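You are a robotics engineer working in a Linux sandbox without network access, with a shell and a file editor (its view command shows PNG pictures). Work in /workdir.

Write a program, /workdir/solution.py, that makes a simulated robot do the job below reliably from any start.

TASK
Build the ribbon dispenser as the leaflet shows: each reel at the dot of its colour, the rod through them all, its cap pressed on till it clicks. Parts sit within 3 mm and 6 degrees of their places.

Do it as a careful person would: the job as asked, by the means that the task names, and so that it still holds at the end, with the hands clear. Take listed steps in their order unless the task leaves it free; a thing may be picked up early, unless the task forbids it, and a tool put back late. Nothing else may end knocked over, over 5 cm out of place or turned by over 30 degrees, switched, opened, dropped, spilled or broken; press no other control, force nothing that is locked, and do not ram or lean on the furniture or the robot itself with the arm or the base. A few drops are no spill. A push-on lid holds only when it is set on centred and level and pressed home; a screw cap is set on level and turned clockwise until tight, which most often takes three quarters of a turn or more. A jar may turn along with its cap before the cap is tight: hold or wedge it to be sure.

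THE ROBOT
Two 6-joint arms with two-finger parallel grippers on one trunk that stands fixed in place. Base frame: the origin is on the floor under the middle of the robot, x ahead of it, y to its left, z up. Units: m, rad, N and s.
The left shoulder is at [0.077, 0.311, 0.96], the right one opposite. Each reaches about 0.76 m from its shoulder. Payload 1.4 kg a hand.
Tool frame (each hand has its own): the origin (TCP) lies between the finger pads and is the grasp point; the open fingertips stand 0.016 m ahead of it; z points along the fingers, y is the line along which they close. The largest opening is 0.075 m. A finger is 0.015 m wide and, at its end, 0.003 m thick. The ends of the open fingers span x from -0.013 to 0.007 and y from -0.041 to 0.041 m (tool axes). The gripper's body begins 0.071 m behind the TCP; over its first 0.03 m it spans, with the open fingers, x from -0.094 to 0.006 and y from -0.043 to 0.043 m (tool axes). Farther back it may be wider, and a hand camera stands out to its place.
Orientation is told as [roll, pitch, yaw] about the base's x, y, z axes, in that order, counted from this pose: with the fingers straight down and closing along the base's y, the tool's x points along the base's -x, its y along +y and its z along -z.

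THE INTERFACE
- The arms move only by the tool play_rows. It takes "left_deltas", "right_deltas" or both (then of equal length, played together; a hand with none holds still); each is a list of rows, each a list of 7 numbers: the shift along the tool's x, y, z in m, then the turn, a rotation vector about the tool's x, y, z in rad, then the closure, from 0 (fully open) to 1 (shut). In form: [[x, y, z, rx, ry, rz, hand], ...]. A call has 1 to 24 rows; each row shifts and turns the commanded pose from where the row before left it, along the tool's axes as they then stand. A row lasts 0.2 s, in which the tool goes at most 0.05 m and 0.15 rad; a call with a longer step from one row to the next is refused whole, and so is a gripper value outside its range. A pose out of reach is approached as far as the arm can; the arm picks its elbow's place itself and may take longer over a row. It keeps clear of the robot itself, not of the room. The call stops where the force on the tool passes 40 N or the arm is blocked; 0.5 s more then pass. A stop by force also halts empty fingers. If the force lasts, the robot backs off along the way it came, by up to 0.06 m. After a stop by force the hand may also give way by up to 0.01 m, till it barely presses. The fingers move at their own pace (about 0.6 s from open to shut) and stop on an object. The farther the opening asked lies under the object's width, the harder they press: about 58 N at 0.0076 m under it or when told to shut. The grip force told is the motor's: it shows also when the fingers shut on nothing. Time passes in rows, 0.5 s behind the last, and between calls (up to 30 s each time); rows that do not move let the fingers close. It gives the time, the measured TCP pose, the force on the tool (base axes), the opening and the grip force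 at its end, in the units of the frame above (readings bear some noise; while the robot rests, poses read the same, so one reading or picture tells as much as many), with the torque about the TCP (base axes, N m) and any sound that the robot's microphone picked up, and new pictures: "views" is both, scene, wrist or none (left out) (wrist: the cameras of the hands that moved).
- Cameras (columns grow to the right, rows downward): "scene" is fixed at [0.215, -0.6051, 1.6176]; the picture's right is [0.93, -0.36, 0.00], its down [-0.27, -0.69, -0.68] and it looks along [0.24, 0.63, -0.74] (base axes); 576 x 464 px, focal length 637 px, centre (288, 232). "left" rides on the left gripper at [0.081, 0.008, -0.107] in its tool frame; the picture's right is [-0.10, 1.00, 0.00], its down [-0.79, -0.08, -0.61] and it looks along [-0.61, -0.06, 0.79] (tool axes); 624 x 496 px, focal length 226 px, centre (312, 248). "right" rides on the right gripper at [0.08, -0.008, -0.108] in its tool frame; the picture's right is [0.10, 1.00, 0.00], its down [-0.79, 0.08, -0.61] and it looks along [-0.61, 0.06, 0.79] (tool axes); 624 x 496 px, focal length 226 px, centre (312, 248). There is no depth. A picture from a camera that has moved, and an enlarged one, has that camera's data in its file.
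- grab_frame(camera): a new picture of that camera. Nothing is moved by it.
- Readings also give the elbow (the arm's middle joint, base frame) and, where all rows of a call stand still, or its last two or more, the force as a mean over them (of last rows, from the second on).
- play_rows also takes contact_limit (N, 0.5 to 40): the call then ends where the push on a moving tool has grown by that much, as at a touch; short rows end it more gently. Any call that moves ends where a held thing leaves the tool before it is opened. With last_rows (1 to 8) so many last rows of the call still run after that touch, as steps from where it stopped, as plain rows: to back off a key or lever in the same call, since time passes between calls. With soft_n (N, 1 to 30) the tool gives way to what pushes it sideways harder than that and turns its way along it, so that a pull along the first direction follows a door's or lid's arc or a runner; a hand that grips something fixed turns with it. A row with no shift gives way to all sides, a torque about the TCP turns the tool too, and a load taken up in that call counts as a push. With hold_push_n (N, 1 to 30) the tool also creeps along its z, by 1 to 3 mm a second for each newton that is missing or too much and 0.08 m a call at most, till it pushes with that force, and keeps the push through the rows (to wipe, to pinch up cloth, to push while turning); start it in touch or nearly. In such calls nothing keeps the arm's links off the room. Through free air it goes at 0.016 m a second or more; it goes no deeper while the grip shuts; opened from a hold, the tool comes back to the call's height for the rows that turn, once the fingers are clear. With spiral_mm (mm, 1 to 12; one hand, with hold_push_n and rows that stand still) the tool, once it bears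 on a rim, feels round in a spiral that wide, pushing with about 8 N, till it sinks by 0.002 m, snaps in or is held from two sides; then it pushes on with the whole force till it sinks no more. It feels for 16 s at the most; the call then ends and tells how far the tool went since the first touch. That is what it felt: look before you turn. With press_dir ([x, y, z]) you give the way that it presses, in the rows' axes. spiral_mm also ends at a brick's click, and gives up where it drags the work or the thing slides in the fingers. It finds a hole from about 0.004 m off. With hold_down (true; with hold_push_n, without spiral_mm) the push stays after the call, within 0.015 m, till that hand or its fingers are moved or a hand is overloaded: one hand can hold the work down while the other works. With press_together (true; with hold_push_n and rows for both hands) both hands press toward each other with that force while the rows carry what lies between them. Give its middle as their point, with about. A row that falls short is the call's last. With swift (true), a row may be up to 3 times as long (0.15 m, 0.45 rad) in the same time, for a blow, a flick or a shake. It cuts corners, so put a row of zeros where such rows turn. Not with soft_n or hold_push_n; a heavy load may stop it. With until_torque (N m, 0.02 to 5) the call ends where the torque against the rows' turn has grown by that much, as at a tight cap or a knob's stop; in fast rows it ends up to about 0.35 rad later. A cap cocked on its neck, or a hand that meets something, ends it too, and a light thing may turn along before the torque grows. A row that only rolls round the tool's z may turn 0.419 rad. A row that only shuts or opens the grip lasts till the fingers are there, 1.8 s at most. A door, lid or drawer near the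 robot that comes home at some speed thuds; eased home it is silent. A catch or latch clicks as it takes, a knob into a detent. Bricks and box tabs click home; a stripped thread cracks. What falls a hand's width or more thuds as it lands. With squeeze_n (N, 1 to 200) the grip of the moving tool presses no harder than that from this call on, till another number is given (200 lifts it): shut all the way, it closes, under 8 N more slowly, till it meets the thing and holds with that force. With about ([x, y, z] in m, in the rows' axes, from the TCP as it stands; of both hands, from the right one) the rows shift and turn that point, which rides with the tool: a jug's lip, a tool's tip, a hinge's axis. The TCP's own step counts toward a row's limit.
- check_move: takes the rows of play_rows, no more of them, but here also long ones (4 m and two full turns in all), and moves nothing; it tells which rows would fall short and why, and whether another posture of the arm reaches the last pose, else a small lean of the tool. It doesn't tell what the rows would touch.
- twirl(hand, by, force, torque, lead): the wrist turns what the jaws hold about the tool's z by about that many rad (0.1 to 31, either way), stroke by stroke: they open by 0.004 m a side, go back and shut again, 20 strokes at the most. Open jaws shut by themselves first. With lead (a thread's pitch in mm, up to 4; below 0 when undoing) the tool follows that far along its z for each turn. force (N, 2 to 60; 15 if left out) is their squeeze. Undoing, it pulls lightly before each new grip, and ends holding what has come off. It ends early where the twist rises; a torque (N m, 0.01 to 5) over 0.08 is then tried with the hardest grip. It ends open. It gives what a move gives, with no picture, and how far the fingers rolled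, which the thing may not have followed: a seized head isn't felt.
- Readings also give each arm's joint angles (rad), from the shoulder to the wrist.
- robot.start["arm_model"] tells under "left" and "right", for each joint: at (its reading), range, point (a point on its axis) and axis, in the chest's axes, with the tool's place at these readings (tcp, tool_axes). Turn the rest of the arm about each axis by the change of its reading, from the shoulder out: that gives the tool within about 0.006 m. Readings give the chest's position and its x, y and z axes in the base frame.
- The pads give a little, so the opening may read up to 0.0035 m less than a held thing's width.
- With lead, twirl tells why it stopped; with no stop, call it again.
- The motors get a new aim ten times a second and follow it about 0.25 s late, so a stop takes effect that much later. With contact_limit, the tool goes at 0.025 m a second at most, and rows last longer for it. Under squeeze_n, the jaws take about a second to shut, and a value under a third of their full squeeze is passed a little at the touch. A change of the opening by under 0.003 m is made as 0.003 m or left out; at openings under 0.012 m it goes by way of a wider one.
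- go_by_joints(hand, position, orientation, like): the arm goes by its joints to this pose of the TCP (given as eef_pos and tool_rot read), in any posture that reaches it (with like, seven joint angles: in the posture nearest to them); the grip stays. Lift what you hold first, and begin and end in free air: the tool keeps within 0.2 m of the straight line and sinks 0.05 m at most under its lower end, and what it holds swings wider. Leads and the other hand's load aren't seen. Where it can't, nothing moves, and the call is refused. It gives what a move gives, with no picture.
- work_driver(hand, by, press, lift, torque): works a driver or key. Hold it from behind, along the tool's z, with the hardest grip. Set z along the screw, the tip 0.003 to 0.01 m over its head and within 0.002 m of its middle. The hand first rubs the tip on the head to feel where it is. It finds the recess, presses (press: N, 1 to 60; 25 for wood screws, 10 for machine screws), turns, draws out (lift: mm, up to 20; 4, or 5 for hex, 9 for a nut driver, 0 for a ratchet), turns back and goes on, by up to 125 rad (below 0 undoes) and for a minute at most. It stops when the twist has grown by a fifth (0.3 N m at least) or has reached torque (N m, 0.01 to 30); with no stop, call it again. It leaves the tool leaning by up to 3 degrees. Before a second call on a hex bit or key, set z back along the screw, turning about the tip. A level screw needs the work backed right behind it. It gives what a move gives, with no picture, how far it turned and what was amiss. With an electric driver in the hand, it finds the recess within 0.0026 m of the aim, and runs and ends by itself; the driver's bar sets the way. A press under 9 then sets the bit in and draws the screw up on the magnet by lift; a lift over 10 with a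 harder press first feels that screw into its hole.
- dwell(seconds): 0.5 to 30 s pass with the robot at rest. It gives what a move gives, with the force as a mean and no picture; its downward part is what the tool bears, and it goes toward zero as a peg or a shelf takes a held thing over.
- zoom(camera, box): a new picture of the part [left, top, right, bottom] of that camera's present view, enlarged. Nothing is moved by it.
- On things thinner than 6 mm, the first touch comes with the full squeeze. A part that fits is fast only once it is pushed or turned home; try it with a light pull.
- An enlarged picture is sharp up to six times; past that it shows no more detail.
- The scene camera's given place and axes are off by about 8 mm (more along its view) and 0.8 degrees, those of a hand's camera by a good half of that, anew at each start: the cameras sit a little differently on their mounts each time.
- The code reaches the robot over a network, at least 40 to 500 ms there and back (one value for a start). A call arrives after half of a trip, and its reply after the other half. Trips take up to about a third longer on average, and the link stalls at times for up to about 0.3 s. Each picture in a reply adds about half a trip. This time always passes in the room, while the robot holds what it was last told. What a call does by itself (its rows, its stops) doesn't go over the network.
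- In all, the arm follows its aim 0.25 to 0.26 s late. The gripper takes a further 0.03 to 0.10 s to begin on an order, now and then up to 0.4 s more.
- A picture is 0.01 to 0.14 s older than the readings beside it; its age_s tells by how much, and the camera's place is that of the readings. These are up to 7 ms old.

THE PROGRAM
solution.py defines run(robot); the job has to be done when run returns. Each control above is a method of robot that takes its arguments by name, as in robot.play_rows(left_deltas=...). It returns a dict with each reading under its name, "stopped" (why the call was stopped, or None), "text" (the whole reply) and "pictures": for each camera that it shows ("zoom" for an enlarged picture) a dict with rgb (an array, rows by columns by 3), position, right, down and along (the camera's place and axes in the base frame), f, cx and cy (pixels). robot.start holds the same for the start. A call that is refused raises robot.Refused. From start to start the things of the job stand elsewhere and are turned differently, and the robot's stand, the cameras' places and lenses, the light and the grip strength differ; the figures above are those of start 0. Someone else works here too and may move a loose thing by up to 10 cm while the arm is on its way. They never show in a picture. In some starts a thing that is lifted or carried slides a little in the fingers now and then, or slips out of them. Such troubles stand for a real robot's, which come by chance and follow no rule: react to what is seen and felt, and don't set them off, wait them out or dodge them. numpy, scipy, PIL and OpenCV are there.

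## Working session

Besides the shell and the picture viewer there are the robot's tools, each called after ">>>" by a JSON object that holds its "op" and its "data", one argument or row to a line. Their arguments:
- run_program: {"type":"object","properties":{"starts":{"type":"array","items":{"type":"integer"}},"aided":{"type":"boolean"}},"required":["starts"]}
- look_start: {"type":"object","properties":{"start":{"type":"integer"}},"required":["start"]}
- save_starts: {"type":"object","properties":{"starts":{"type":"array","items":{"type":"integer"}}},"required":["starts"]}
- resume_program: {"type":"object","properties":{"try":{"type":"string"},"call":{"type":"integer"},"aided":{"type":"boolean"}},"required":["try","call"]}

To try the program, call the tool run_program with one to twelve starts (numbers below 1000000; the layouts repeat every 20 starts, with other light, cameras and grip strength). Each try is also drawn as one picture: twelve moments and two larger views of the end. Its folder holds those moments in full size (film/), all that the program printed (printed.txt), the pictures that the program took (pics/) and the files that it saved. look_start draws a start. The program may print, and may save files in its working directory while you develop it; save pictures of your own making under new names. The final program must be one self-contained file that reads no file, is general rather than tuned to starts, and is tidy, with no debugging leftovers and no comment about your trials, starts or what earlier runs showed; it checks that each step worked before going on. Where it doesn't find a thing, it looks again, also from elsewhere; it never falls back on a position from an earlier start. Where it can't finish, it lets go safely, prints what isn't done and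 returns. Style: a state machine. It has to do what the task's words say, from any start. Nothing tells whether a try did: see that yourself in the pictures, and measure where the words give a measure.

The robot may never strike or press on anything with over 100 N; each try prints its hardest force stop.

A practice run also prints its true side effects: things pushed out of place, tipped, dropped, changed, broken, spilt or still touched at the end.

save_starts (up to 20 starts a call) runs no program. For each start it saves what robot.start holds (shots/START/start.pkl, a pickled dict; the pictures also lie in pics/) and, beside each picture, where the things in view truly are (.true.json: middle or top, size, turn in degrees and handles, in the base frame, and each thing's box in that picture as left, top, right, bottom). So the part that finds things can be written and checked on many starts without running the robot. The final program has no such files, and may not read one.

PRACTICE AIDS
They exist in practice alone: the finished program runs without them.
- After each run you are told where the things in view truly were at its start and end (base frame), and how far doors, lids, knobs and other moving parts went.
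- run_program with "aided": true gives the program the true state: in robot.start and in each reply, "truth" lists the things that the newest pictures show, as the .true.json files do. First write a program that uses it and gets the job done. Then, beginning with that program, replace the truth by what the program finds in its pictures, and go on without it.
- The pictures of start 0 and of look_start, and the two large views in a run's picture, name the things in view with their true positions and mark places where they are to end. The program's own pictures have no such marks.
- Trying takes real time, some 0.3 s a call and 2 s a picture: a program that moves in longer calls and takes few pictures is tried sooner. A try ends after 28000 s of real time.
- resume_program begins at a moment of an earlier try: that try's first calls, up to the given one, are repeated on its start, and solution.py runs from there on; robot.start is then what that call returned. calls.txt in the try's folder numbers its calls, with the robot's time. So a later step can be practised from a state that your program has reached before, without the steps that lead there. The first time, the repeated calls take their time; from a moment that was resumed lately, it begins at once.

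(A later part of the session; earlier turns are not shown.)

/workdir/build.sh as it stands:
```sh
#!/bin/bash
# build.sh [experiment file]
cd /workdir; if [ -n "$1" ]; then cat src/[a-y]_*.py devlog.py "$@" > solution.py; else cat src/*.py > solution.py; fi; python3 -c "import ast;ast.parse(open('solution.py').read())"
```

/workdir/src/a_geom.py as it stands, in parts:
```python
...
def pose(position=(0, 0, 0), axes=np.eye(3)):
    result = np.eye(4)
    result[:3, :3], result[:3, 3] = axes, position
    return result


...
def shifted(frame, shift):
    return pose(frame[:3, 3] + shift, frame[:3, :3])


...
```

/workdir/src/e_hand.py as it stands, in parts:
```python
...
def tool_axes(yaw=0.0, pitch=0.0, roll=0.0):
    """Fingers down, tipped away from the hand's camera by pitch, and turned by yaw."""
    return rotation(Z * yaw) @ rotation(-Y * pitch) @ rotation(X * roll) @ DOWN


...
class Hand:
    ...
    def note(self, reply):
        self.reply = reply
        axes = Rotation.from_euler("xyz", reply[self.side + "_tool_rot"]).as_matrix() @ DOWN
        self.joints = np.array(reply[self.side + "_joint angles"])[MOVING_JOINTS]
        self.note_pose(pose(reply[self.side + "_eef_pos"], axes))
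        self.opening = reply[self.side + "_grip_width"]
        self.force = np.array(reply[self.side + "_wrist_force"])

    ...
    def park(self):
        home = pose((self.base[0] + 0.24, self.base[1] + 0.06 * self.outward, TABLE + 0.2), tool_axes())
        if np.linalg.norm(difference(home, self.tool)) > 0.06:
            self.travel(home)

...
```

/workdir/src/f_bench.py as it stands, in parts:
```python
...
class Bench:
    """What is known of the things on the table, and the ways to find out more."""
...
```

```bash
cd /workdir && cat src/f_bench.py src/g_cradle.py src/h_carry.py
```

```text
# ---------------------------------------------------------------- the bench

STANDING = (0.008, 0.008, 0.0012, 0.008, 0.008, 0.15)  # the spread of a thing's pose on the table
SEATED = (0.002, 0.003, 0.002, 0.04, 0.03, 0.03)  # that of a fitted part's in the cradle
ON_TABLE = (0.005, 0.005, 0.004, 0.01, 0.012, 0.03)  # and that of the cradle's in a close view
# Where the cameras are aimed, round after round: how far beyond the cradle, and how far to the left.
SURVEY_ROUNDS = (
    ((-0.18, 0.14), (-0.18, 0.3), (-0.07, 0.27), (-0.07, 0.15),
     (-0.18, -0.1), (-0.18, -0.26), (-0.07, -0.24), (-0.07, -0.11)),
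    ((-0.25, -0.2), (-0.13, -0.33), (-0.25, 0.24), (-0.13, 0.38)),
    ((0.03, 0.36), (0.06, 0.1), (-0.22, 0.02), (0.06, -0.07), (0.03, -0.32)),
)


class Thing:
    """A loose part. Its frame is None while it is not known where it is."""

    def __init__(self, name, shape, height, turn=np.pi, step=np.pi / 12):
        self.name, self.shape = name, shape
        self.rests = [upright(0, 0, TABLE + height, yaw) for yaw in np.arange(0, turn - 1e-6, step)]
        self.frame = None
        self.seat = None  # its pose in the cradle, once it is there


class Bench:
    """What is known of the things on the table, and the ways to find out more."""

    def __init__(self, robot):
        self.left, self.right = self.hands = Hand(robot, "left"), Hand(robot, "right")
        board = plate_shape("brown", BOARD_HEIGHT, BOARD_THICKNESS, 0.0052)
        divider = plate_shape("tan", DIVIDER_HEIGHT, DIVIDER_THICKNESS, 0.0067)
        self.cradle = Thing("cradle", cradle_shape(), CRADLE_FOOT, 2 * np.pi, np.pi / 18)
        self.boards = [Thing("end board", board, HOLE_HEIGHT) for _ in range(2)]
        self.dividers = [Thing("divider", divider, HOLE_HEIGHT) for _ in range(5)]
        self.reels = [Thing(colour + " reel", reel_shape(colour), REEL_RADIUS) for colour in REEL_COLOURS]
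        self.rod = Thing("rod", rod_shape(), ROD_REST_HEIGHT, 2 * np.pi, np.pi / 45)
        self.cap = Thing("cap", cap_shape(), CAP_RADIUS)
        self.parts = [self.rod, *self.reels, *self.boards, *self.dividers, self.cap]
        self.loads = []

    def other(self, hand):
        return self.right if hand is self.left else self.left

    def bodies(self, *without):
        """The shapes and poses of the things whose places are known."""
        return [(thing.shape, thing.frame if thing.seat is None else self.cradle.frame @ thing.seat)
                for thing in (self.cradle, *self.parts) if thing.frame is not None and thing not in without]

    def discover_cradle(self, hand):
        """Searches the table for the cradle, from one place after another."""
        for x, y in ((0.48, 0.03), (0.38, 0.0), (0.6, 0.0), (0.48, 0.15), (0.48, -0.12)):
            vantage = hand.vantage(np.array([x, y, TABLE]), 0.38, -0.3 * hand.outward)
            if vantage is not None:
                hand.travel(vantage)
                spread = [0.02] * 3 + [0.06, 0.06, 0.2]
                for sighting in search(self.cradle.shape, self.cradle.rests, spread, hand.look(), []):
                    return sighting
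        raise Setback("the cradle is not to be seen")

    def overview(self, hand):
        """A whole view, from which the hand also learns if the cradle shows where it is believed to be."""
        view, cradle = hand.look(), self.cradle
        sighting = locate(cradle.shape, cradle.frame, [0.01] * 3 + [0.04] * 3, [view], self.bodies(cradle), 0.02)
        learnt = sighting.count > 150 and hand.learn(sighting, cradle.frame)
        note(hand.side, round(sighting.score, 2), mm(difference(sighting.frame, cradle.frame)), learnt)
        view.frame = hand.tool @ hand.mount
        return view

    def calibrate(self, hand):
        """Learns the errors of the arm's readings from views of the cradle."""
        cradle, sighting = self.cradle, self.discover_cradle(hand)
        if cradle.frame is None:
            cradle.frame = levelled(sighting.frame, cradle.rests)
        hand.learn(sighting, cradle.frame)
        views = ((0.30, -0.3, 0.0, 0.0), (0.24, 0.4, 0.1, 0.0), (0.26, -1.2, 0.3, 0.0), (0.23, 0.0, 0.6, 0.0),
                 (0.30, -0.3, 0.1, -0.5), (0.22, -0.8, 0.0, 0.3), (0.21, 0.0, 0.1, 0.0))
        mounted = False
        for distance, yaw, pitch, roll in views:
            vantage = hand.vantage(cradle.frame[:3, 3] + 0.02 * Z, distance, yaw * hand.outward, pitch,
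                                   roll * hand.outward)
            if vantage is not None:
                hand.travel(vantage)
                mounted = mounted or hand.learn_mount()
                self.overview(hand)
        note(hand.lessons, mm(hand.errors), mm(np.sqrt(np.diag(hand.doubt))))
        if not mounted or hand.lessons < 6:
            raise Setback(f"the views of the {hand.side} hand do not agree")

    def inspect(self, hand, thing, spread=STANDING, reach=0.012):
        """Takes a close look at the thing where it was last seen, and tells whether it is there."""
        box = place(thing.frame, list(itertools.product(*np.transpose(thing.shape.bounds) + (-reach, reach))))
        view, others = hand.look(box), self.bodies(thing)
        sighting = locate(thing.shape, levelled(thing.frame, thing.rests), spread, [view], others, reach)
        note("inspect", thing.name, round(sighting.score, 2), sighting.count, mm(difference(sighting.frame, thing.frame)))
        if sighting.score < 0.7: keep("inspect")
        show(thing.name.replace(" ", "_"), view, [(thing.shape, sighting.frame)], others)
        if sighting.score > SURE and sighting.count > 30:
            thing.frame = sighting.frame
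        return thing.frame is sighting.frame

    def confirm(self, hand, thing, reach=0.012):
        """Makes sure that a loose thing is where it was last seen."""
        if not self.inspect(hand, thing, reach=reach):
            raise Setback(f"the {thing.name} is not where it was", thing)

    def offset(self, thing, view):
        """How far a fitted part lies from its seat, in the cradle's axes, or None if it isn't seen there."""
        seat = self.cradle.frame @ thing.seat
        sighting = locate(thing.shape, seat, SEATED, [view], self.bodies(thing), 0.004)
        note("   offset", thing.name, round(sighting.score, 2), sighting.count, mm(difference(inverse(self.cradle.frame) @ sighting.frame, thing.seat)))
        if sighting.score > SURE and sighting.count > 15:
            return difference(inverse(self.cradle.frame) @ sighting.frame, thing.seat)
        keep("offset")
        return None

    def examine(self, hand, thing, point=(0, 0, 0), tolerance=0.005):
        """Makes sure, by a look at this point of it, that a part sits in its seat, and gives its offset."""
        round_it = place(self.cradle.frame @ thing.seat @ pose(point), lattice(*[(-0.03, 0.03, 2)] * 3))
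        view, self.cradle.frame = self.close_view(hand, round_it)
        offset = self.offset(thing, view)
        if offset is None or np.linalg.norm(offset[:3]) > tolerance:
            show("unseated", view, [(thing.shape, self.cradle.frame @ thing.seat)], self.bodies(thing))
            raise Setback(f"the {thing.name} does not sit right")
        return offset

    def watch(self, hand, point):
        """Posts the hand where its camera sees the point from beyond the cradle's end."""
        vantage = hand.vantage(point, 0.39, -1.2 * hand.outward, 0.35, slant=0.5)
        if vantage is None:
            raise Setback(f"the {hand.side} hand cannot get a view")
        if hand.opening < 0.07:
            hand.set_opening(FULL_OPENING)
        hand.travel(vantage)

    def close_view(self, hand, points, loose=(), reach=0.012):
        """An enlarged view of the points and the cradle near them, and the cradle's sighting in it."""
        cradle = self.cradle
        along = place(inverse(cradle.frame), points)[:, 1].mean()
        along = np.clip(along, 0.09 - CRADLE_HALF_LENGTH, CRADLE_HALF_LENGTH - 0.09)
        near = place(cradle.frame, lattice((-0.045, 0.045, 2), (along - 0.07, along + 0.07, 2), (0, 0.03, 2)))
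        other = self.other(hand)
        for span in (reach, 0.03):
            view = hand.look(np.r_[near, points])
            view.blinds += [(gripper_shape(other.opening, 0.005), inverse(view.frame) @ other.tool)]
            sighting = locate(cradle.shape, cradle.frame, ON_TABLE, [view], [*self.bodies(cradle), *loose], span)
            note("close view", hand.side, round(sighting.score, 2), sighting.count, mm(difference(sighting.frame, cradle.frame)))
            if sighting.score > SURE:
                return view, sighting.frame
            keep("close")
            show("bad", view, [(cradle.shape, sighting.frame)], [*self.bodies(cradle), *loose])
            hand.rest()
        raise Setback("the cradle is not where it was", cradle)

    def pick_out(self, views):
        """Gives the missing parts the places on which most views agree."""
        missing = [thing for thing in self.parts if thing.frame is None]
        for shape in dict.fromkeys(thing.shape for thing in missing):
            if shape is self.cap.shape and self.rod.frame is None:
                continue  # the rod's head looks like the cap
            alike = [thing for thing in missing if thing.shape is shape]
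            rests, others, candidates = alike[0].rests, self.bodies(), []
            for view in views:
                agreed = best_apart(shape, candidates, others, 0.75)
                if len(agreed) < len(alike):
                    candidates += [corroborate(shape, rests, STANDING, sighting, views, others + agreed) for sighting
                                   in search(shape, rests, STANDING, view, others + agreed, 4 + 2 * len(alike))]
            for thing, (_, frame) in zip(alike, best_apart(shape, candidates, others, SURE)):
                thing.frame = frame
                note("found", thing.name, [(round(c.score, 2), int(c.count)) for c in candidates if c.frame is frame], mm(thing.frame[:3, 3]), round(np.degrees(heading(thing.frame))))
        show("survey", views[-1], self.bodies())

    def survey(self, near=None):
        """Looks over the table, first round the given point, until the places of all the parts are known."""
        rounds = [[(self.cradle.frame[0, 3] + ahead, y) for ahead, y in spots] for spots in SURVEY_ROUNDS]
        if near is not None:
            rounds.insert(0, [near[:2] + step for step in ((-0.08, -0.05), (-0.08, 0.05), (0.0, 0.0))])
        views = []
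        for spots in rounds:
            for x, y in spots:
                hand, other = self.hands if y > 0 else self.hands[::-1]
                vantage = hand.vantage(np.array([max(x, 0.24), y, TABLE]), 0.28)
                if vantage is not None:
                    other.give_way(vantage)
                    hand.travel(vantage)
                    views.append(self.overview(hand))
            self.pick_out(views)
            missing = [thing.name for thing in self.parts if thing.frame is None]
            if not missing:
                return
        raise Setback("not to be seen: " + ", ".join(missing))


# ---------------------------------------------------------------- turning the cradle

END_WALL, END_WALL_THICKNESS = 0.1156, 0.0117
WALL_OPENING = 0.026
CELL, TURNS = 0.01, 48


class CradleRoute:
    """A way to drag the cradle by its end walls until its dots face the robot, within reach of both arms.

    A node is the cradle's x and y in cells and its heading in parts of a full turn."""

    def __init__(self, bench):
        self.others = bench.bodies(bench.cradle)
        self.outline = np.array(lattice((-CRADLE_HALF_WIDTH, CRADLE_HALF_WIDTH, 9),
                                        (-CRADLE_HALF_LENGTH, CRADLE_HALF_LENGTH, 25), (0.018, 0.018, 1)))
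        stocked = [frame[0, 3] for _, frame in self.others]
        self.near = min(stocked) - 0.03
        self.far = max(max(stocked) + 0.1, place(bench.cradle.frame, self.outline)[:, 0].max())
        self.grips = []
        for hand, end, yaw, pitch in itertools.product(bench.hands, (-1, 1), (0, np.pi), (0.0, 0.3, 0.6)):
            fingertips = pose((0, end * END_WALL, 0.0175), tool_axes(yaw, pitch))
            self.grips.append((hand, fingertips @ pose((0, 0, -0.016))))
        frame = bench.cradle.frame
        self.start = (*map(round, frame[:2, 3] / CELL), round(heading(frame) / (2 * np.pi) * TURNS) % TURNS)
        self.goal = min(itertools.product(range(36, 66), range(-12, 13), (0,)),
                        key=lambda node: np.hypot(node[0] - 36, 0.5 * node[1]) + 1000 * max(0, 0.03 - self.room(node)))

    @staticmethod
    def frame(node):
        return upright(node[0] * CELL, node[1] * CELL, TABLE + CRADLE_FOOT, node[2] * 2 * np.pi / TURNS)

    @functools.cache
    def room(self, node):
        """How far the cradle stays from the other things and from the unknown parts of the table."""
        points = place(self.frame(node), self.outline)
        return min(gap(points, self.others), points[:, 0].min() - self.near, self.far + 0.018 - points[:, 0].max())

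    def can_hold(self, node, index):
        hand, grip = self.grips[index]
        tool = self.frame(node) @ grip
        return (hand.leeway(shifted(tool, 0.02 * Z)) > 0.02
                and gap(place(tool, gripper_points(WALL_OPENING)), self.others) > 0.007)

    def first_stroke(self):
        """The hand, its grip and the cradle's poses for the first stroke of the cheapest route."""
        def estimate(node):
            turn = min(node[2], TURNS - node[2])
            return 2 * (1.5 * turn + abs(node[0] - self.goal[0]) + abs(node[1] - self.goal[1]))

        free = -1
        queue, seen = [(0.0, 0.0, ((self.start, free),))], set()
        while queue and len(seen) < 40000:
            _, cost, path = heapq.heappop(queue)
            node, grip = path[-1]
            if path[-1] in seen:
                continue
            seen.add(path[-1])
            if grip != free and not self.can_hold(node, grip):
                continue
            if node == self.goal:
                stroke = list(itertools.takewhile(lambda state: state[1] != free, path[1:]))
                note("route", len(seen), [(a, b) for a, b in path if b == free], node, len(path))
                return (*self.grips[stroke[0][1]], [self.frame(node) for node, _ in stroke])
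            if grip == free:
                moves = [(node, index, 1.0) for index in range(len(self.grips))]
            else:
                moves = [(node, free, 15.0)]
                for step, price in zip(np.r_[np.eye(3), -np.eye(3)].astype(int), (1, 1, 1.5) * 2):
                    after = (node[0] + step[0], node[1] + step[1], (node[2] + step[2]) % TURNS)
                    if self.room(after) > min(0.006, self.room(node)):
                        moves.append((after, grip, price + 1000 * max(0, 0.018 - self.room(after))))
            for after, held, price in moves:
                heapq.heappush(queue, (cost + price + estimate(after), cost + price, (*path, (after, held))))
        raise Setback("there is no room to turn the cradle")


def drag_cradle(bench, hand, grip, frames):
    """Takes the cradle by an end wall and drags it through the frames."""
    cradle = bench.cradle
    hand.set_opening(WALL_OPENING)
    bench.other(hand).park()
    hand.travel(hand.lifted(cradle.frame @ grip, TABLE + 0.07))
    bench.confirm(hand, cradle)
    hand.move(shifted(cradle.frame @ grip, 0.017 * Z), 0.01)
    hand.settle(shifted(cradle.frame @ grip, 0.017 * Z), 0.002)
    hand.move(cradle.frame @ grip, 0.006)
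    hand.settle(cradle.frame @ grip, 0.002, tries=2)
    held = inverse(hand.tool) @ cradle.frame
    if hand.grip(END_WALL_THICKNESS):
        for frame in frames[1:] + frames[-1:]:
            hand.move(shifted(frame @ inverse(held), 0.003 * Z), 0.008)
            note("drag", mm(difference(hand.tool @ held, frame)), hand.opening, hand.force)
            if not hand.holds(END_WALL_THICKNESS):
                break
        cradle.frame = levelled(hand.tool @ held, cradle.rests)
        hand.relax()
    hand.set_opening(WALL_OPENING)
    hand.move(shifted(hand.tool, 0.02 * Z), 0.008)
    hand.travel(hand.vantage(cradle.frame[:3, 3], 0.24))
    bench.confirm(hand, cradle, reach=0.025)


# ---------------------------------------------------------------- taking and carrying

IN_HAND = (0.004, 0.0003, 0.004, 0.005, 0.08, 0.005)  # the spread of a flat thing's pose between the fingers
HALF_TURN = upright(0, 0, 0, np.pi)


def fingertips_at(point, *angles):
    """The tool's pose with its fingertips at the point."""
    return pose(point, tool_axes(*angles)) @ pose((0, 0, -0.016))


def has_room(hand, tool, rise, opening, bodies):
    """Whether the arm reaches this pose and the way up from it, and the gripper touches nothing there."""
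    points = place(tool, gripper_points(opening))
    return (min(hand.leeway(tool), hand.leeway(shifted(tool, rise * Z))) > 0.03
            and points[:, 2].min() > TABLE + 0.002 and gap(points, bodies) > 0.003)


def plan_face_grip(bench, thing, seat, height, opening):
    """A hand, and its pose in the thing's frame, to carry a flat thing to its seat by its faces."""
    others = bench.bodies(thing, bench.cradle, *(part for part in bench.parts if part.seat is not None))
    goal = bench.cradle.frame @ seat
    hands = sorted(bench.hands, key=lambda hand: -hand.outward * thing.frame[1, 3])
    for pitch, hand, turn in itertools.product(np.arange(0.1, 0.9, 0.05), hands, (np.eye(4), HALF_TURN)):
        grip = fingertips_at(Z * height, 0.0, pitch)
        if (has_room(hand, thing.frame @ turn @ grip, 0.035, opening, others)
                and has_room(hand, goal @ grip, 0.06, 0.01, others)):
            thing.frame = thing.frame @ turn
            return hand, grip
    raise Setback(f"no hand can take the {thing.name} to its place")


class Load:
    """A thing in a hand. Held is its pose in the tool frame."""

    def __init__(self, bench, hand, thing, width):
        self.bench, self.hand, self.thing, self.width = bench, hand, thing, width
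        self.held = self.origin = None

    @property
    def frame(self):
        return self.hand.tool @ self.held

    def tool_for(self, frame):
        return frame @ inverse(self.held)

    def approach(self, grip, opening):
        """Brings the open fingers just above the thing, and tells how far they are from the grip."""
        hand, thing = self.hand, self.thing
        rise = Z * (place(thing.frame, thing.shape.bounds)[:, 2].max() + 0.028 - (thing.frame @ grip)[2, 3])
        self.bench.other(hand).give_way(thing.frame @ grip)
        hand.set_opening(opening)
        hand.travel(shifted(thing.frame @ grip, rise))
        return rise

    def grasp(self, grip, rise, squeeze=200):
        """Lowers the fingers round the thing and grips it."""
        hand, thing = self.hand, self.thing
        hand.move(shifted(thing.frame @ grip, rise), 0.01)
        hand.settle(shifted(thing.frame @ grip, rise), 0.002, tries=3)
        hand.move(thing.frame @ grip, 0.008)
        hand.settle(thing.frame @ grip, 0.002, tries=3)
        before = hand.tool
        if not hand.grip(self.width, squeeze):
            raise Setback(f"the {thing.name} is not between the fingers", thing)
        offset = difference(inverse(before) @ thing.frame, inverse(grip))
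        note("taken", mm(offset), mm(difference(hand.tool, before)), hand.opening)
        self.held = shifted(inverse(grip), offset[:3] * (1, 0, 1))
        self.origin = thing.frame
        self.bench.loads.append(self)

    def take(self, grip, opening, squeeze=200):
        """Looks at a loose thing from just above it, grips it and lifts it off its holder."""
        rise = self.approach(grip, opening)
        self.bench.confirm(self.hand, self.thing)
        self.grasp(grip, rise, squeeze)
        self.thing.frame = None
        self.hand.move(shifted(self.hand.tool, 0.015 * Z), 0.005)
        self.check()

    def carry(self, frame):
        """Takes the load to this pose, above everything on the table."""
        hanging = self.hand.tool[2, 3] - self.corners[:, 2].min()
        self.hand.travel(self.tool_for(frame), max(CLEAR_HEIGHT, TABLE + 0.1 + hanging))
        self.check()

    def check(self):
        if not self.hand.holds(self.width):
            self.bench.loads.remove(self)
            raise Setback(f"the {self.thing.name} has slipped out of the fingers", self.thing)

    @property
    def corners(self):
        return place(self.frame, np.vstack(self.thing.shape.corners))

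    def sight_cradle(self):
        """Measures where the cradle is as this hand's camera sees it."""
        view, self.bench.cradle.frame = self.bench.close_view(self.hand, self.corners, [(self.thing.shape, self.frame)])
        return view

    def side_view(self):
        """A view of the load from the other hand, brought in line with the cradle."""
        bench = self.bench
        view, cradle = bench.close_view(bench.other(self.hand), self.corners, [(self.thing.shape, self.frame)])
        view.register(cradle, bench.cradle.frame)
        return view

    def measure(self, views, spread):
        """Finds how the load sits in the fingers, and tells whether it was clearly seen."""
        bench, shape = self.bench, self.thing.shape
        sighting = locate(shape, self.frame, spread, views, bench.bodies(), 0.01)
        note("measure", round(sighting.score, 2), sighting.count, mm(difference(sighting.frame, self.frame)))
        if sighting.score < 0.7: keep("measure")
        for view in views: show("load", view, [(bench.cradle.shape, bench.cradle.frame), (shape, sighting.frame)], bench.bodies(bench.cradle))
        if sighting.score > SURE:
            self.held = inverse(self.hand.tool) @ sighting.frame
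        return sighting.score > SURE

    def release(self, spare, seat=None):
        """Lets go of the load, at its seat if one is given, and draws the fingers out."""
        hand, thing = self.hand, self.thing
        thing.frame, thing.seat = self.frame, seat
        hand.set_opening(min(FULL_OPENING, self.width + spare))
        self.bench.loads.remove(self)
        hand.move(shifted(hand.tool, 0.035 * Z), 0.01)
```

```bash
cd /workdir && cat src/i_plates.py src/j_rod.py src/k_cap.py src/y_job.py devlog.py e20.py
```

```text
# ---------------------------------------------------------------- plates and reels

SLOT_DEPTH = WALL_TOP - FLOOR_TOP
TILT = 0.08
# Where the plate's lower corner is aimed from try to try: across the cradle and along it.
SLOT_AIMS = ((2, 0), (2, 0), (3, 1), (3, -1), (5, 0), (0, 0), (2, 2), (2, -2), (4, 1), (4, -1))
BAY_AIMS = (0, 0, 1.5, -1.5, 3, -3)


def slot_plate(bench, plate, seat):
    """Sets a board or divider into its slot: one corner first, then upright, then home."""
    low, high = plate.shape.bounds
    width, corner = high[1] - low[1], np.array([low[0], 0, low[2]])
    hand, grip = plan_face_grip(bench, plate, seat, high[2] - 0.018, width + 0.02)
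    load = Load(bench, hand, plate, width)

    def poised(across, along, height, tilt=0.0):
        offset = pose(corner + (across, along, height), rotation(-Y * tilt)) @ pose(-corner)
        return bench.cradle.frame @ seat @ offset

    def lower(*where):
        hand.move(load.tool_for(poised(*where)), 0.004, free=False)
        load.check()
        note("   lower", mm(place(inverse(bench.cradle.frame @ seat) @ load.frame, corner) - corner), mm(rotation_vector((inverse(bench.cradle.frame @ seat) @ load.frame)[:3, :3])).round(), hand.force)
        return place(inverse(poised(0, 0, 0)) @ load.frame, np.zeros(3))[2]

    load.take(grip, width + 0.02)
    bench.watch(bench.other(hand), poised(0, 0, 0.015)[:3, 3])
    load.carry(poised(0, 0, SLOT_DEPTH + 0.018, TILT))
    for across, along in np.array(SLOT_AIMS) / 1000:
        own = load.sight_cradle()
        load.measure([load.side_view(), own], IN_HAND)
        hand.move(load.tool_for(poised(across, along, SLOT_DEPTH + 0.004, TILT)), 0.008)
        hand.settle(load.tool_for(poised(across, along, SLOT_DEPTH + 0.004, TILT)), (0.0015, 0.0008, 0.003),
                    place(load.held, corner))
        note("   hover", mm(place(inverse(bench.cradle.frame @ seat) @ load.frame, corner) - corner))
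        lower(across, along, SLOT_DEPTH - 0.008, TILT)
        if lower(-0.003, 0, SLOT_DEPTH - 0.013) < SLOT_DEPTH - 0.004 and lower(0, 0, -0.009) < 0.003:
            hand.relax()
            load.release(0.01, seat)
            return bench.examine(hand, plate)
        hand.move(load.tool_for(poised(0, 0, SLOT_DEPTH + 0.01)), 0.006, free=False)
    raise Setback(f"the {plate.name} does not go into its slot")


def lay_reel(bench, reel, seat):
    """Lowers a reel between its plates as far as the fingers can follow, and lets it settle."""
    depth = 0.009
    hand, grip = plan_face_grip(bench, reel, seat, REEL_RADIUS - depth, REEL_WIDTH + 0.02)
    load = Load(bench, hand, reel, REEL_WIDTH)
    plate_top = FLOOR_TOP + (BOARD_HEIGHT if abs(seat[1, 3]) > 2 * PITCH else DIVIDER_HEIGHT) - seat[2, 3]
    lowest = plate_top - REEL_RADIUS + depth

    def poised(along, height):
        return bench.cradle.frame @ seat @ pose((0, along, height))

    def height():
        return (inverse(poised(0, 0)) @ load.frame)[2, 3]

    load.take(grip, REEL_WIDTH + 0.02, 25)
    bench.other(hand).give_way(poised(0, 0))
    load.carry(poised(0, plate_top + REEL_RADIUS + 0.014))
    for along in np.array(BAY_AIMS) / 1000:
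        load.sight_cradle()
        hover = min(plate_top + REEL_RADIUS + 0.002, height())
        hand.move(load.tool_for(poised(along, hover)), 0.008)
        hand.settle(load.tool_for(poised(along, hover)), (0.003, 0.0008, 0.004), place(load.held, -REEL_RADIUS * Z))
        note("   hover", mm(difference(load.frame, poised(0, 0))))
        for level in np.linspace(hover, lowest, int((hover - lowest) / 0.011) + 2)[1:]:
            hand.move(load.tool_for(poised(along * (level > plate_top), level)), 0.006, free=False)
            load.check()
            note("   low", mm(difference(load.frame, poised(0, 0))), mm(level), hand.force)
            if height() > level + 0.007:
                break
        if height() < lowest + 0.007:
            load.release(0.008, seat)
            return bench.examine(hand, reel)
        hand.move(load.tool_for(poised(0, height() + 0.007)), 0.006, free=False)
    raise Setback(f"the {reel.name} does not go into its bay")


# ---------------------------------------------------------------- the rod

AXIS_HEIGHT = FLOOR_TOP + HOLE_HEIGHT
BOARD_FACE = BOARD_SLOT + BOARD_THICKNESS / 2
END_GAP = 0.0025  # between each board and the head or the cap
ROD_SEAT = pose((0, BOARD_FACE + END_GAP + HEAD_LENGTH - ROD_HALF_LENGTH, AXIS_HEIGHT))
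ROD_TIP = np.array([0, -ROD_HALF_LENGTH, 0])
STROKE = 2 * ROD_HALF_LENGTH - HEAD_LENGTH - END_GAP
ROD_IN_HAND = (0.005, 0.003, 0.005, 0.04, 0.001, 0.03)
END_LEAN = 0.55
DIP = 0.01  # so that the rod rides on the dividers and does not lift them
# How the rod's tip is aimed from try to try: across the cradle and upward.
ROD_AIMS = ((0, 0), (0, 0), (0, 2), (2, 0), (-2, 0), (0, -2), (0, 4), (3, 3), (-3, 3))


def end_grip(hand, inner_end, depth):
    """The tool's pose to hold the head or the cap, leaning away from the dispenser.

    The fingers keep behind the part's inner end and reach this depth below its axis."""
    axes = tool_axes(hand.outward * np.pi / 2, -END_LEAN)
    front, lowest = axes @ (0.0057, 0, 0.016), axes @ (-0.0048, 0, 0.016)
    return pose((0, inner_end + hand.outward * 0.002 - front[1], -depth - lowest[2]), axes)


def least_roll(hand, grip, frames):
    """The least turn about the part's axis with which the arm reaches all the frames."""
    for angle in np.arange(0, 0.9, 0.05):
        roll = pose(axes=rotation(-Y * angle))
        if all(hand.leeway(frame @ roll @ grip) > 0.06 for frame in frames):
            return roll
    raise Setback(f"the {hand.side} hand cannot reach that far")


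def thread_rod(bench):
    """Takes the rod by its head and feeds it in from the red end."""
    hand, observer, rod, cradle = bench.left, bench.right, bench.rod, bench.cradle
    load = Load(bench, hand, rod, 2 * HEAD_RADIUS)
    grip = end_grip(hand, ROD_HALF_LENGTH - HEAD_LENGTH, 0.007)
    first = least_roll(hand, grip, [rod.frame, shifted(rod.frame, 0.04 * Z)])
    roll = least_roll(hand, grip, [cradle.frame @ ROD_SEAT @ pose(out * Y) for out in (0, STROKE + 0.03)])

    def drawn(out, across=0.0, up=0.0):
        """The rod drawn out this far, dipping toward its tip, and the tip aimed aside."""
        inside = max(0.0, STROKE - out)
        aim, pivot = np.array([across, 0, up]), ROD_TIP + inside * Y
        if inside < 0.03:
            swing = pose(pivot + aim, rotation(DIP * X))
        else:
            swing = pose(pivot, rotation(DIP * X + np.cross(aim, Y) / max(inside, 0.06)))
        return cradle.frame @ ROD_SEAT @ pose(out * Y) @ swing @ pose(-pivot) @ roll

    def left_over():
        return place(inverse(cradle.frame @ ROD_SEAT), load.frame[:3, 3])[1]

    def say(tag): note(tag, mm(place(inverse(cradle.frame @ ROD_SEAT) @ load.frame, ROD_TIP) - ROD_TIP), mm(difference(load.frame, drawn(0))[3:]), hand.force, hand.opening)

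    observer.park()
    load.take(first @ grip, 2 * HEAD_RADIUS + 0.02)
    load.held = load.held @ first
    load.carry(drawn(STROKE + 0.025))
    hand.settle(load.tool_for(drawn(STROKE + 0.025)), 0.002, place(load.held, ROD_TIP))
    views = []
    for distance, yaw, pitch, slant in ((0.31, 0.5, 0.6, 0.5), (0.33, 1.1, 0.1, 0.3)):
        observer.travel(observer.vantage(place(load.frame, ROD_TIP), distance, yaw, pitch, slant=slant))
        views.append(load.side_view())
    if not load.measure(views[::-1], ROD_IN_HAND):
        raise Setback("the rod is not clearly seen in the hand")
    middle = place(cradle.frame, [(0, 0.05, 0.04)])
    correction = cradle.frame @ inverse(bench.close_view(observer, middle)[1])
    hand.move(load.tool_for(drawn(STROKE + 0.006)), 0.008)
    hand.settle(load.tool_for(drawn(STROKE + 0.006)), (0.001, 0.003, 0.001), place(load.held, ROD_TIP)); say("poised")
    for across, up in np.array(ROD_AIMS) / 1000:
        while True:
            out = max(left_over() - 0.017, -0.001)
            target = load.tool_for(drawn(out, across, up))
            hand.move(target, 0.007)
            hand.settle(target, (0.0015, 0.02, 0.0012), tries=3)
            load.check()
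            cradle.frame = correction @ bench.close_view(observer, middle, reach=0.022)[1]; say(f"in {mm(out)}")
            if left_over() < 0.002:
                load.release(0.016, ROD_SEAT)
                return bench.examine(hand, rod, -ROD_TIP)
            if left_over() > out + 0.008 or out < 0:
                break
        hand.move(load.tool_for(drawn(left_over() + 0.008)), 0.007, free=False); say("back")
    raise Setback("the rod does not go through")


# ---------------------------------------------------------------- the cap

CAP_SEAT = pose((0, -BOARD_FACE - END_GAP - CAP_LENGTH / 2, AXIS_HEIGHT))
CAP_IN_HAND = (0.0005, 0.003, 0.002, 0.02, 0.001, 0.01)
# Where the cap is aimed from try to try: across the cradle and upward.
CAP_AIMS = ((0, -1), (0, 1), (0, -3), (2, -1), (-2, -1), (0, 3))
HARDEST_PRESS = 34.0


class Push:
    """Lets a soft arm push along a line through its load without bending away from it."""

    def __init__(self, load, point, direction):
        self.hand, self.direction = load.hand, direction
        self.point = pose(place(load.held, point))
        self.target = self.hand.tool @ self.point
        self.bias = np.zeros(6)

    @property
    def advance(self):
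        return self.direction @ difference(self.hand.tool @ self.point, self.target)[:3]

    def rows(self, force):
        """Rows after which each joint's command leads by just the torque that the force needs."""
        hand = self.hand
        tool, rates = hand.tool_at(hand.joints)
        rates[:3] += np.cross(rates[3:].T, tool[:3, :3] @ self.point[:3, 3]).T
        error = difference(shifted(self.target, self.advance * self.direction), tool @ self.point)
        note("    ", hand.side, mm(self.advance), mm(error), hand.force, hand.opening)
        self.bias += np.linalg.solve(rates, error * np.repeat((0.1, 0.4), 3))
        lead = np.linalg.solve(rates, error) + self.bias + force * self.direction @ rates[:3] / JOINT_STIFFNESS
        start, end = hand.command, hand.chain.forward(hand.joints + lead)[0]
        return hand.rows([between(start, end, share) for share in (0.25, 0.5, 0.75, 1.0)])


def press_home(bench, rod, cap):
    """Presses the cap and the rod's head toward each other, ever harder, and tells whether it clicked."""
    along = bench.cradle.frame[:3, 1]
    pushes = Push(rod, -ROD_TIP, -along), Push(cap, np.zeros(3), along)

    def press(force):
        note("force", force)
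        reply = rod.hand.robot.play_rows(**{push.hand.side + "_deltas": push.rows(force) for push in pushes})
        for push in pushes:
            push.hand.follow(reply)
        return reply

    clicked = False
    for force in np.arange(4.0, HARDEST_PRESS + 1, 3.0):
        reply = press(force)
        clicked = any(sound in str(reply.get("heard")) for sound in ("snap", "click"))
        if reply["stopped"]:
            return clicked
        if clicked or max(push.advance for push in pushes) > 0.012 + 0.0004 * force:
            break
    for eased in np.linspace(force, 0, int(force / 7) + 2)[1:]:
        press(eased)
    return clicked


def hold_head(bench):
    """Grips the head of the threaded rod."""
    hand, rod = bench.left, bench.rod
    load = Load(bench, hand, rod, 2 * HEAD_RADIUS)
    rod.frame = bench.cradle.frame @ ROD_SEAT
    grip = end_grip(hand, ROD_HALF_LENGTH - HEAD_LENGTH, 0.006)
    grip = least_roll(hand, grip, [rod.frame, shifted(rod.frame, 0.04 * Z)]) @ grip
    rise = load.approach(grip, 2 * HEAD_RADIUS + 0.016)
    offset = bench.examine(hand, rod, -ROD_TIP)
    rod.frame = bench.cradle.frame @ shifted(ROD_SEAT, offset[:3] * (1, 1, 0) - 0.001 * Z)
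    load.grasp(grip, rise)
    return load


def fit_cap(bench):
    """Slides the cap onto the rod's tip, presses it home against the other hand and centres the rod."""
    hand, cap, cradle = bench.right, bench.cap, bench.cradle
    load = Load(bench, hand, cap, 2 * CAP_RADIUS)
    grip = end_grip(hand, CAP_LENGTH / 2, 0.0055)
    first = least_roll(hand, grip, [cap.frame, shifted(cap.frame, 0.04 * Z)])
    roll = least_roll(hand, grip, [cradle.frame @ CAP_SEAT @ pose(-out * Y) for out in (0, 0.04)])

    def poised(out, across=0.0, up=-0.001):
        return load.tool_for(cradle.frame @ CAP_SEAT @ pose((across, -out, up)) @ roll)

    def left_over():
        load.check()
        load.measure([load.sight_cradle()], CAP_IN_HAND)
        note("cap at", mm(place(inverse(cradle.frame @ CAP_SEAT), load.frame[:3, 3])), hand.force)
        return -place(inverse(cradle.frame @ CAP_SEAT), load.frame[:3, 3])[1]

    rod = hold_head(bench)
    load.take(first @ grip, 2 * CAP_RADIUS + 0.016)
    load.held = load.held @ first
    load.carry(cradle.frame @ CAP_SEAT @ pose(-0.028 * Y) @ roll)
    for aim in np.array(CAP_AIMS) / 1000:
        left_over()
        hand.move(poised(0.017, *aim), 0.008)
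        hand.settle(poised(0.017, *aim), (0.001, 0.002, 0.001), load.held[:3, 3])
        for out in (0.007, -0.001):
            hand.move(poised(out, *aim), 0.005, free=False)
        if left_over() < 0.0075 and press_home(bench, rod, load):
            break
        hand.move(poised(0.02), 0.006, free=False)
    else:
        raise Setback("the cap does not click")
    rod.release(0.016, ROD_SEAT)
    for _ in range(4):
        if abs(left_over()) < 0.0008:
            break
        hand.move(between(hand.tool, poised(0), 0.8), 0.005)
    load.release(0.016, CAP_SEAT)
    bench.examine(hand, cap, tolerance=0.003)


# ---------------------------------------------------------------- the job

def seat_at(y):
    return pose((0, y, AXIS_HEIGHT))


class Job:
    """The state machine. Each state is a method that returns the next state."""

    def __init__(self, robot):
        self.bench = Bench(robot)

    def calibrate(self):
        bench = self.bench
        bench.cradle.frame = None
        for hand in bench.hands:
            hand.forget_calibration()
            hand.park()
        for hand in (bench.right, bench.left):
            bench.other(hand).park()
            bench.calibrate(hand)
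        return self.find_parts

    def find_parts(self):
        self.bench.survey()
        return self.turn_cradle

    def turn_cradle(self):
        route = CradleRoute(self.bench)
        error = difference(self.bench.cradle.frame, route.frame(route.goal))
        note("cradle off", mm(error))
        if np.linalg.norm(error[:2]) < 0.015 and abs(error[5]) < 0.08:
            return self.fit_boards
        drag_cradle(self.bench, *route.first_stroke())
        return self.turn_cradle

    def fit_next(self, things, places, order):
        """Slots one more of these plates into the first free place, and tells whether there was one."""
        taken = [thing.seat[1, 3] for thing in things if thing.seat is not None]
        loose = [thing for thing in things if thing.seat is None]
        if loose:
            slot_plate(self.bench, min(loose, key=lambda thing: thing.frame[:2, 3] @ order),
                       seat_at(next(y for y in places if y not in taken)))
        return bool(loose)

    def fit_boards(self):
        busy = self.fit_next(self.bench.boards, (BOARD_SLOT, -BOARD_SLOT), (0, -1))
        return self.fit_boards if busy else self.fit_dividers

    def fit_dividers(self):
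        busy = self.fit_next(self.bench.dividers, PITCH * np.arange(-2, 3), (1, -0.3))
        return self.fit_dividers if busy else self.fit_reels

    def fit_reels(self):
        loose = [reel for reel in self.bench.reels if reel.seat is None]
        if not loose:
            return self.fit_rod
        reel = min(loose, key=lambda reel: reel.frame[:2, 3] @ (1, 0.3))
        lay_reel(self.bench, reel, seat_at(bay(self.bench.reels.index(reel))))
        return self.fit_reels

    def fit_rod(self):
        if self.bench.rod.seat is None:
            thread_rod(self.bench)
        return self.fit_cap

    def fit_cap(self):
        if self.bench.cap.seat is None:
            fit_cap(self.bench)
        return self.finish

    def finish(self):
        for hand in self.bench.hands:
            hand.park()


# ---- dev helpers
import pickle, time, traceback
np.set_printoptions(precision=2, suppress=True, linewidth=200)
LOG = []
SHOWN = [0]
def show(name, v, bodies, others=()):
    im = v.rgb[..., ::-1].copy()
    for j, (sh, T) in enumerate(bodies):
        for p in visible_edges(sh, T, v, [b for i, b in enumerate(bodies) if i != j] + list(others))[1]:
            cv2.circle(im, tuple(int(a) for a in np.round(p)), 1, [(0, 255, 0), (255, 0, 255), (255, 255, 0)][j % 3], -1)
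    SHOWN[0] += 1
    cv2.imwrite(f"ov{SHOWN[0]:03d}_{name}.jpg", im)
def mm(a): return (np.asarray(a) * 1e3).round(1)
def dump(): pickle.dump(LOG, open('log.pkl', 'wb'))
CALLS = [0]
def note(*a):
    with open('notes.txt', 'a') as f: print(f'[{CALLS[0]}]', *a, file=f)
class Counting:
    def __init__(s, robot): s.robot, s.start, s.Refused = robot, robot.start, robot.Refused
    def __getattr__(s, name):
        def call(**kw):
            CALLS[0] += 1
            r = getattr(s.robot, name)(**kw)
            odd = [l for l in r['text'].split('\n') if not l.startswith(('t:', 'left_', 'right_', 'left joints', 'right joints', 'chest', 'stops so far'))]
            if odd and name not in ('zoom', 'grab_frame'): note('REPLY', name, ' | '.join(odd)[:300], [k for k in r if not k.startswith(('left', 'right', 'chest')) and k not in ('t', 'text', 'stopped', 'pictures')])
            return r
        return call
def save_state(B, name):
    pickle.dump(dict(call=CALLS[0], things=[(t.frame, t.seat) for t in (B.cradle, *B.parts)],
        hands=[{k: v for k, v in h.__dict__.items() if k not in ('robot', 'chain', 'reply')} for h in B.hands],
        start={k: ({c: {**p, 'rgb': p['rgb']} for c, p in v.items()} if k == 'pictures' else v) for k, v in B.left.robot.start.items()}), open(f'state_{name}.pkl', 'wb'))
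    note('STATE', name)
def load_state(robot, path):
    d = pickle.load(open(path, 'rb')); now = robot.start; robot.start = d['start']; B = Bench(robot); CALLS[0] = d['call']
    for t, (f, s) in zip((B.cradle, *B.parts), d['things']): t.frame, t.seat = f, s
    for h, v in zip(B.hands, d['hands']): h.__dict__.update(v)
    return B
_look = Hand.look
def _logged(self, points=None):
    v = _look(self, points)
    if RECORD[0]: LOG.append(dict(side=self.side, call=CALLS[0], tag=RECORD[0], picture=dict(rgb=v.rgb, f=v.focal, cx=v.centre[0] + .5, cy=v.centre[1] + .5), frame=v.frame, white=v.white, opening=self.opening, mount=self.mount, tool=self.tool, joints=self.joints))
    return v
RECORD = [None]
Hand.look = _logged
_steer = Hand.steer
TRACE = [False]
def _traced(self, goal, *a, **k):
    q0, c0 = self.joints, self.chain.solve(self.command, self.joints)
    r = _steer(self, goal, *a, **k)
    if TRACE[0]: note('      steer want', mm(goal - q0).round(), 'got', mm(self.joints - q0).round(), 'miss mm', mm(self.tool[:3, 3] - self.tool_at(goal)[0][:3, 3]))
    return r
Hand.steer = _traced
_locate = locate
LAST = [None]
def _bare(o): return {k: v for k, v in o.__dict__.items() if k not in ('edges', 'colour_maps', 'image', 'blinds')}
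def locate(*a, **k):
    LAST[0] = (a, k); return _locate(*a, **k)
def keep(tag):
    a, k = LAST[0]; others = a[4] if len(a) > 4 else k.get('others', ()); reach = a[5] if len(a) > 5 else k.get('reach', 0)
    pickle.dump(dict(shape=_bare(a[0]), guess=a[1], spread=a[2], views=[(_bare(v), [(_bare(s), f) for s, f in v.blinds]) for v in a[3]],
                     others=[(_bare(s), f) for s, f in others], reach=reach), open(f'keep{CALLS[0]:04d}_{tag}.pkl', 'wb'))
def run(robot):
    robot=Counting(robot); job=Job(robot); state=job.calibrate; t0=time.time(); last=None
    while state:
        note('=====',state.__name__, round(time.time()-t0))
        if state.__name__!=last and last and not job.bench.loads: save_state(job.bench,state.__name__)
        last=state.__name__
        try: state=state()
        except Setback as e:
            print(last,CALLS[0],e); note('SETBACK',e); save_state(job.bench,'setback')
            cv2.imwrite('setback_scene.jpg',robot.grab_frame(camera='scene')['pictures']['scene']['rgb'][...,::-1])
            for h in job.bench.hands: show('setback',h.look(),[])
            return
    print('done',CALLS[0],round(time.time()-t0))
```

```bash
cd /workdir && ls runs | tail -15 && grep -h "out of reach" runs/031_start*/notes.txt | cut -c1-330 | head -8; grep -h "left the tool" runs/031_start*/notes.txt | cut -c1-400; ls runs/031_start8 | head -30
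```

```text
028_start7
029_start1
030_start1
031_start0
031_start1
031_start12
031_start13
031_start14
031_start15
031_start2
031_start4
031_start5
031_start6
031_start8
031_start9
[469] REPLY play_rows right hand out of reach, approached as far as the arm can: row 12 (row 12: the arm would meet the other arm; short by 0.011 m and 0.0 rad) []
[491] REPLY play_rows right hand out of reach, approached as far as the arm can: row 3 (row 3: the arm would meet the other arm; short by 0.01 m and 0.0 rad) []
[420] REPLY play_rows left hand out of reach, approached as far as the arm can: row 9 (row 9: the arm would meet the robot's body; short by 0.004 m and 0.0 rad) []
[421] REPLY play_rows left hand out of reach, approached as far as the arm can: row 2 (row 2: the arm would meet the robot's body; short by 0.011 m and 0.0 rad) []
[425] REPLY play_rows left hand out of reach, approached as far as the arm can: row 5 (row 5: the arm would meet the robot's body; short by 0.006 m and 0.0 rad) []
[426] REPLY play_rows left hand out of reach, approached as far as the arm can: row 4 (row 4: the arm would meet the robot's body; short by 0.004 m and 0.0 rad) []
[427] REPLY play_rows left hand out of reach, approached as far as the arm can: row 9 (row 9: the arm would meet the robot's body; short by 0.008 m and 0.0 rad) []
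[432] REPLY play_rows stopped in row 3 (left hand): the held thing left the tool; the commanded pose is now the measured one ['stopped in row 3 (left hand)']
calls.txt
film
film.png
notes.txt
ov001_survey.jpg
ov002_cradle.jpg
ov003_cradle.jpg
ov004_cradle.jpg
ov005_cradle.jpg
ov006_end_board.jpg
ov007_load.jpg
ov008_load.jpg
ov009_load.jpg
ov010_load.jpg
ov011_load.jpg
ov012_load.jpg
ov013_load.jpg
ov014_load.jpg
ov015_load.jpg
ov016_load.jpg
ov017_load.jpg
ov018_load.jpg
ov019_end_board.jpg
ov020_load.jpg
ov021_load.jpg
ov022_load.jpg
ov023_load.jpg
ov024_load.jpg
ov025_load.jpg
ov026_load.jpg
```

View /workdir/start0/pics/000_scene.png

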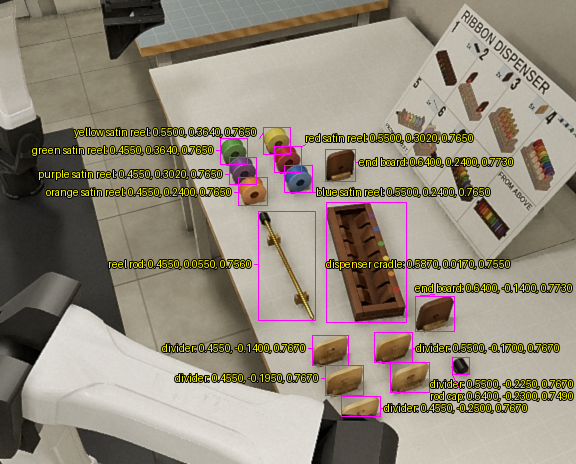

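```bash
cd /workdir && cat > e21.py <<'EOF'
def run(robot):
    B=Bench(robot)
    for h in B.hands: h.park()
    out=[]
    for h in B.hands:
      for y in ((0.06,0.16,0.25,0.31,0.38) if h is B.left else (0.25,)):
        for z,yaw,pitch in ((0.78,0,0.1),(0.82,0,0.1),(0.86,0,0.1),(0.78,0,-0.1),(0.78,0,0.4),(0.78,1.57,-0.55),(0.78,0.8,0.1),(0.78,-0.8,0.1)):
            keepc=h.command
            a=pose((0.36,y*h.outward,z),tool_axes(yaw*h.outward,pitch))
            xs=np.arange(0.34,0.139,-0.01)
            rows=h.rows([a]+[shifted(a,X*(x-0.36)) for x in xs]); h.command=keepc
            r=robot.check_move(**{h.side+'_deltas':rows})
            note(h.side,y,z,yaw,pitch,r['text'][:260].replace('\n',' | '))
    print([k for k in r])
EOF
./build.sh e21.py
```

```text
(no output)
```

>>> {"op": "run_program", "data": {
  "starts": [8]
}}

```text
start 8: the program ran to its end; ended at 12 s after 50 calls; force stops 0; side effects: none; picture: runs/032_start8/film.png
truly, at the start (base frame, m): dispenser cradle middle [0.416, 0.002, 0.755], turned 87.0 degrees; end board middle [0.44, 0.19, 0.773], turned -90.0 degrees; end board middle [0.44, -0.19, 0.773], turned -90.0 degrees; divider middle [0.255, -0.19, 0.767], turned -90.0 degrees; divider middle [0.255, -0.245, 0.767], turned -90.0 degrees; divider middle [0.255, -0.3, 0.767], turned -90.0 degrees; divider middle [0.35, -0.22, 0.767], turned -90.0 degrees; divider middle [0.35, -0.275, 0.767], turned -90.0 degrees; red satin reel middle [0.35, 0.252, 0.765], turned 180.0 degrees; orange satin reel middle [0.255, 0.19, 0.765], turned 180.0 degrees; yellow satin reel middle [0.35, 0.314, 0.765], turned 180.0 degrees; green satin reel middle [0.255, 0.314, 0.765], turned 180.0 degrees; blue satin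 reel middle [0.35, 0.19, 0.765], turned 180.0 degrees; purple satin reel middle [0.255, 0.252, 0.765], turned 180.0 degrees; reel rod middle [0.255, 0.005, 0.756], turned -90.0 degrees; rod cap middle [0.44, -0.28, 0.749], turned 90.0 degrees
truly, at the end (base frame, m): dispenser cradle middle [0.416, 0.002, 0.755], turned 87.0 degrees; end board middle [0.44, 0.19, 0.773], turned -90.0 degrees; end board middle [0.44, -0.19, 0.773], turned -90.0 degrees; divider middle [0.255, -0.19, 0.767], turned -90.0 degrees; divider middle [0.255, -0.245, 0.767], turned -90.0 degrees; divider middle [0.255, -0.3, 0.767], turned -90.0 degrees; divider middle [0.35, -0.22, 0.767], turned -90.0 degrees; divider middle [0.35, -0.275, 0.767], turned -90.0 degrees; red satin reel middle [0.35, 0.252, 0.765], turned 180.0 degrees; orange satin reel middle [0.255, 0.19, 0.765], turned 180.0 degrees; yellow satin reel middle [0.35, 0.314, 0.765], turned 180.0 degrees; green satin reel middle [0.255, 0.314, 0.765], turned 180.0 degrees; blue satin reel middle [0.35, 0.19, 0.765], turned 180.0 degrees; purple satin reel middle [0.255, 0.252, 0.765], turned 180.0 degrees; reel rod middle [0.255, 0.005, 0.756], turned -90.0 degrees; rod cap middle [0.44, -0.28, 0.749], turned 90.0 degrees
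['stopped', 'text', 'right hand would fall short', 'pictures']
```

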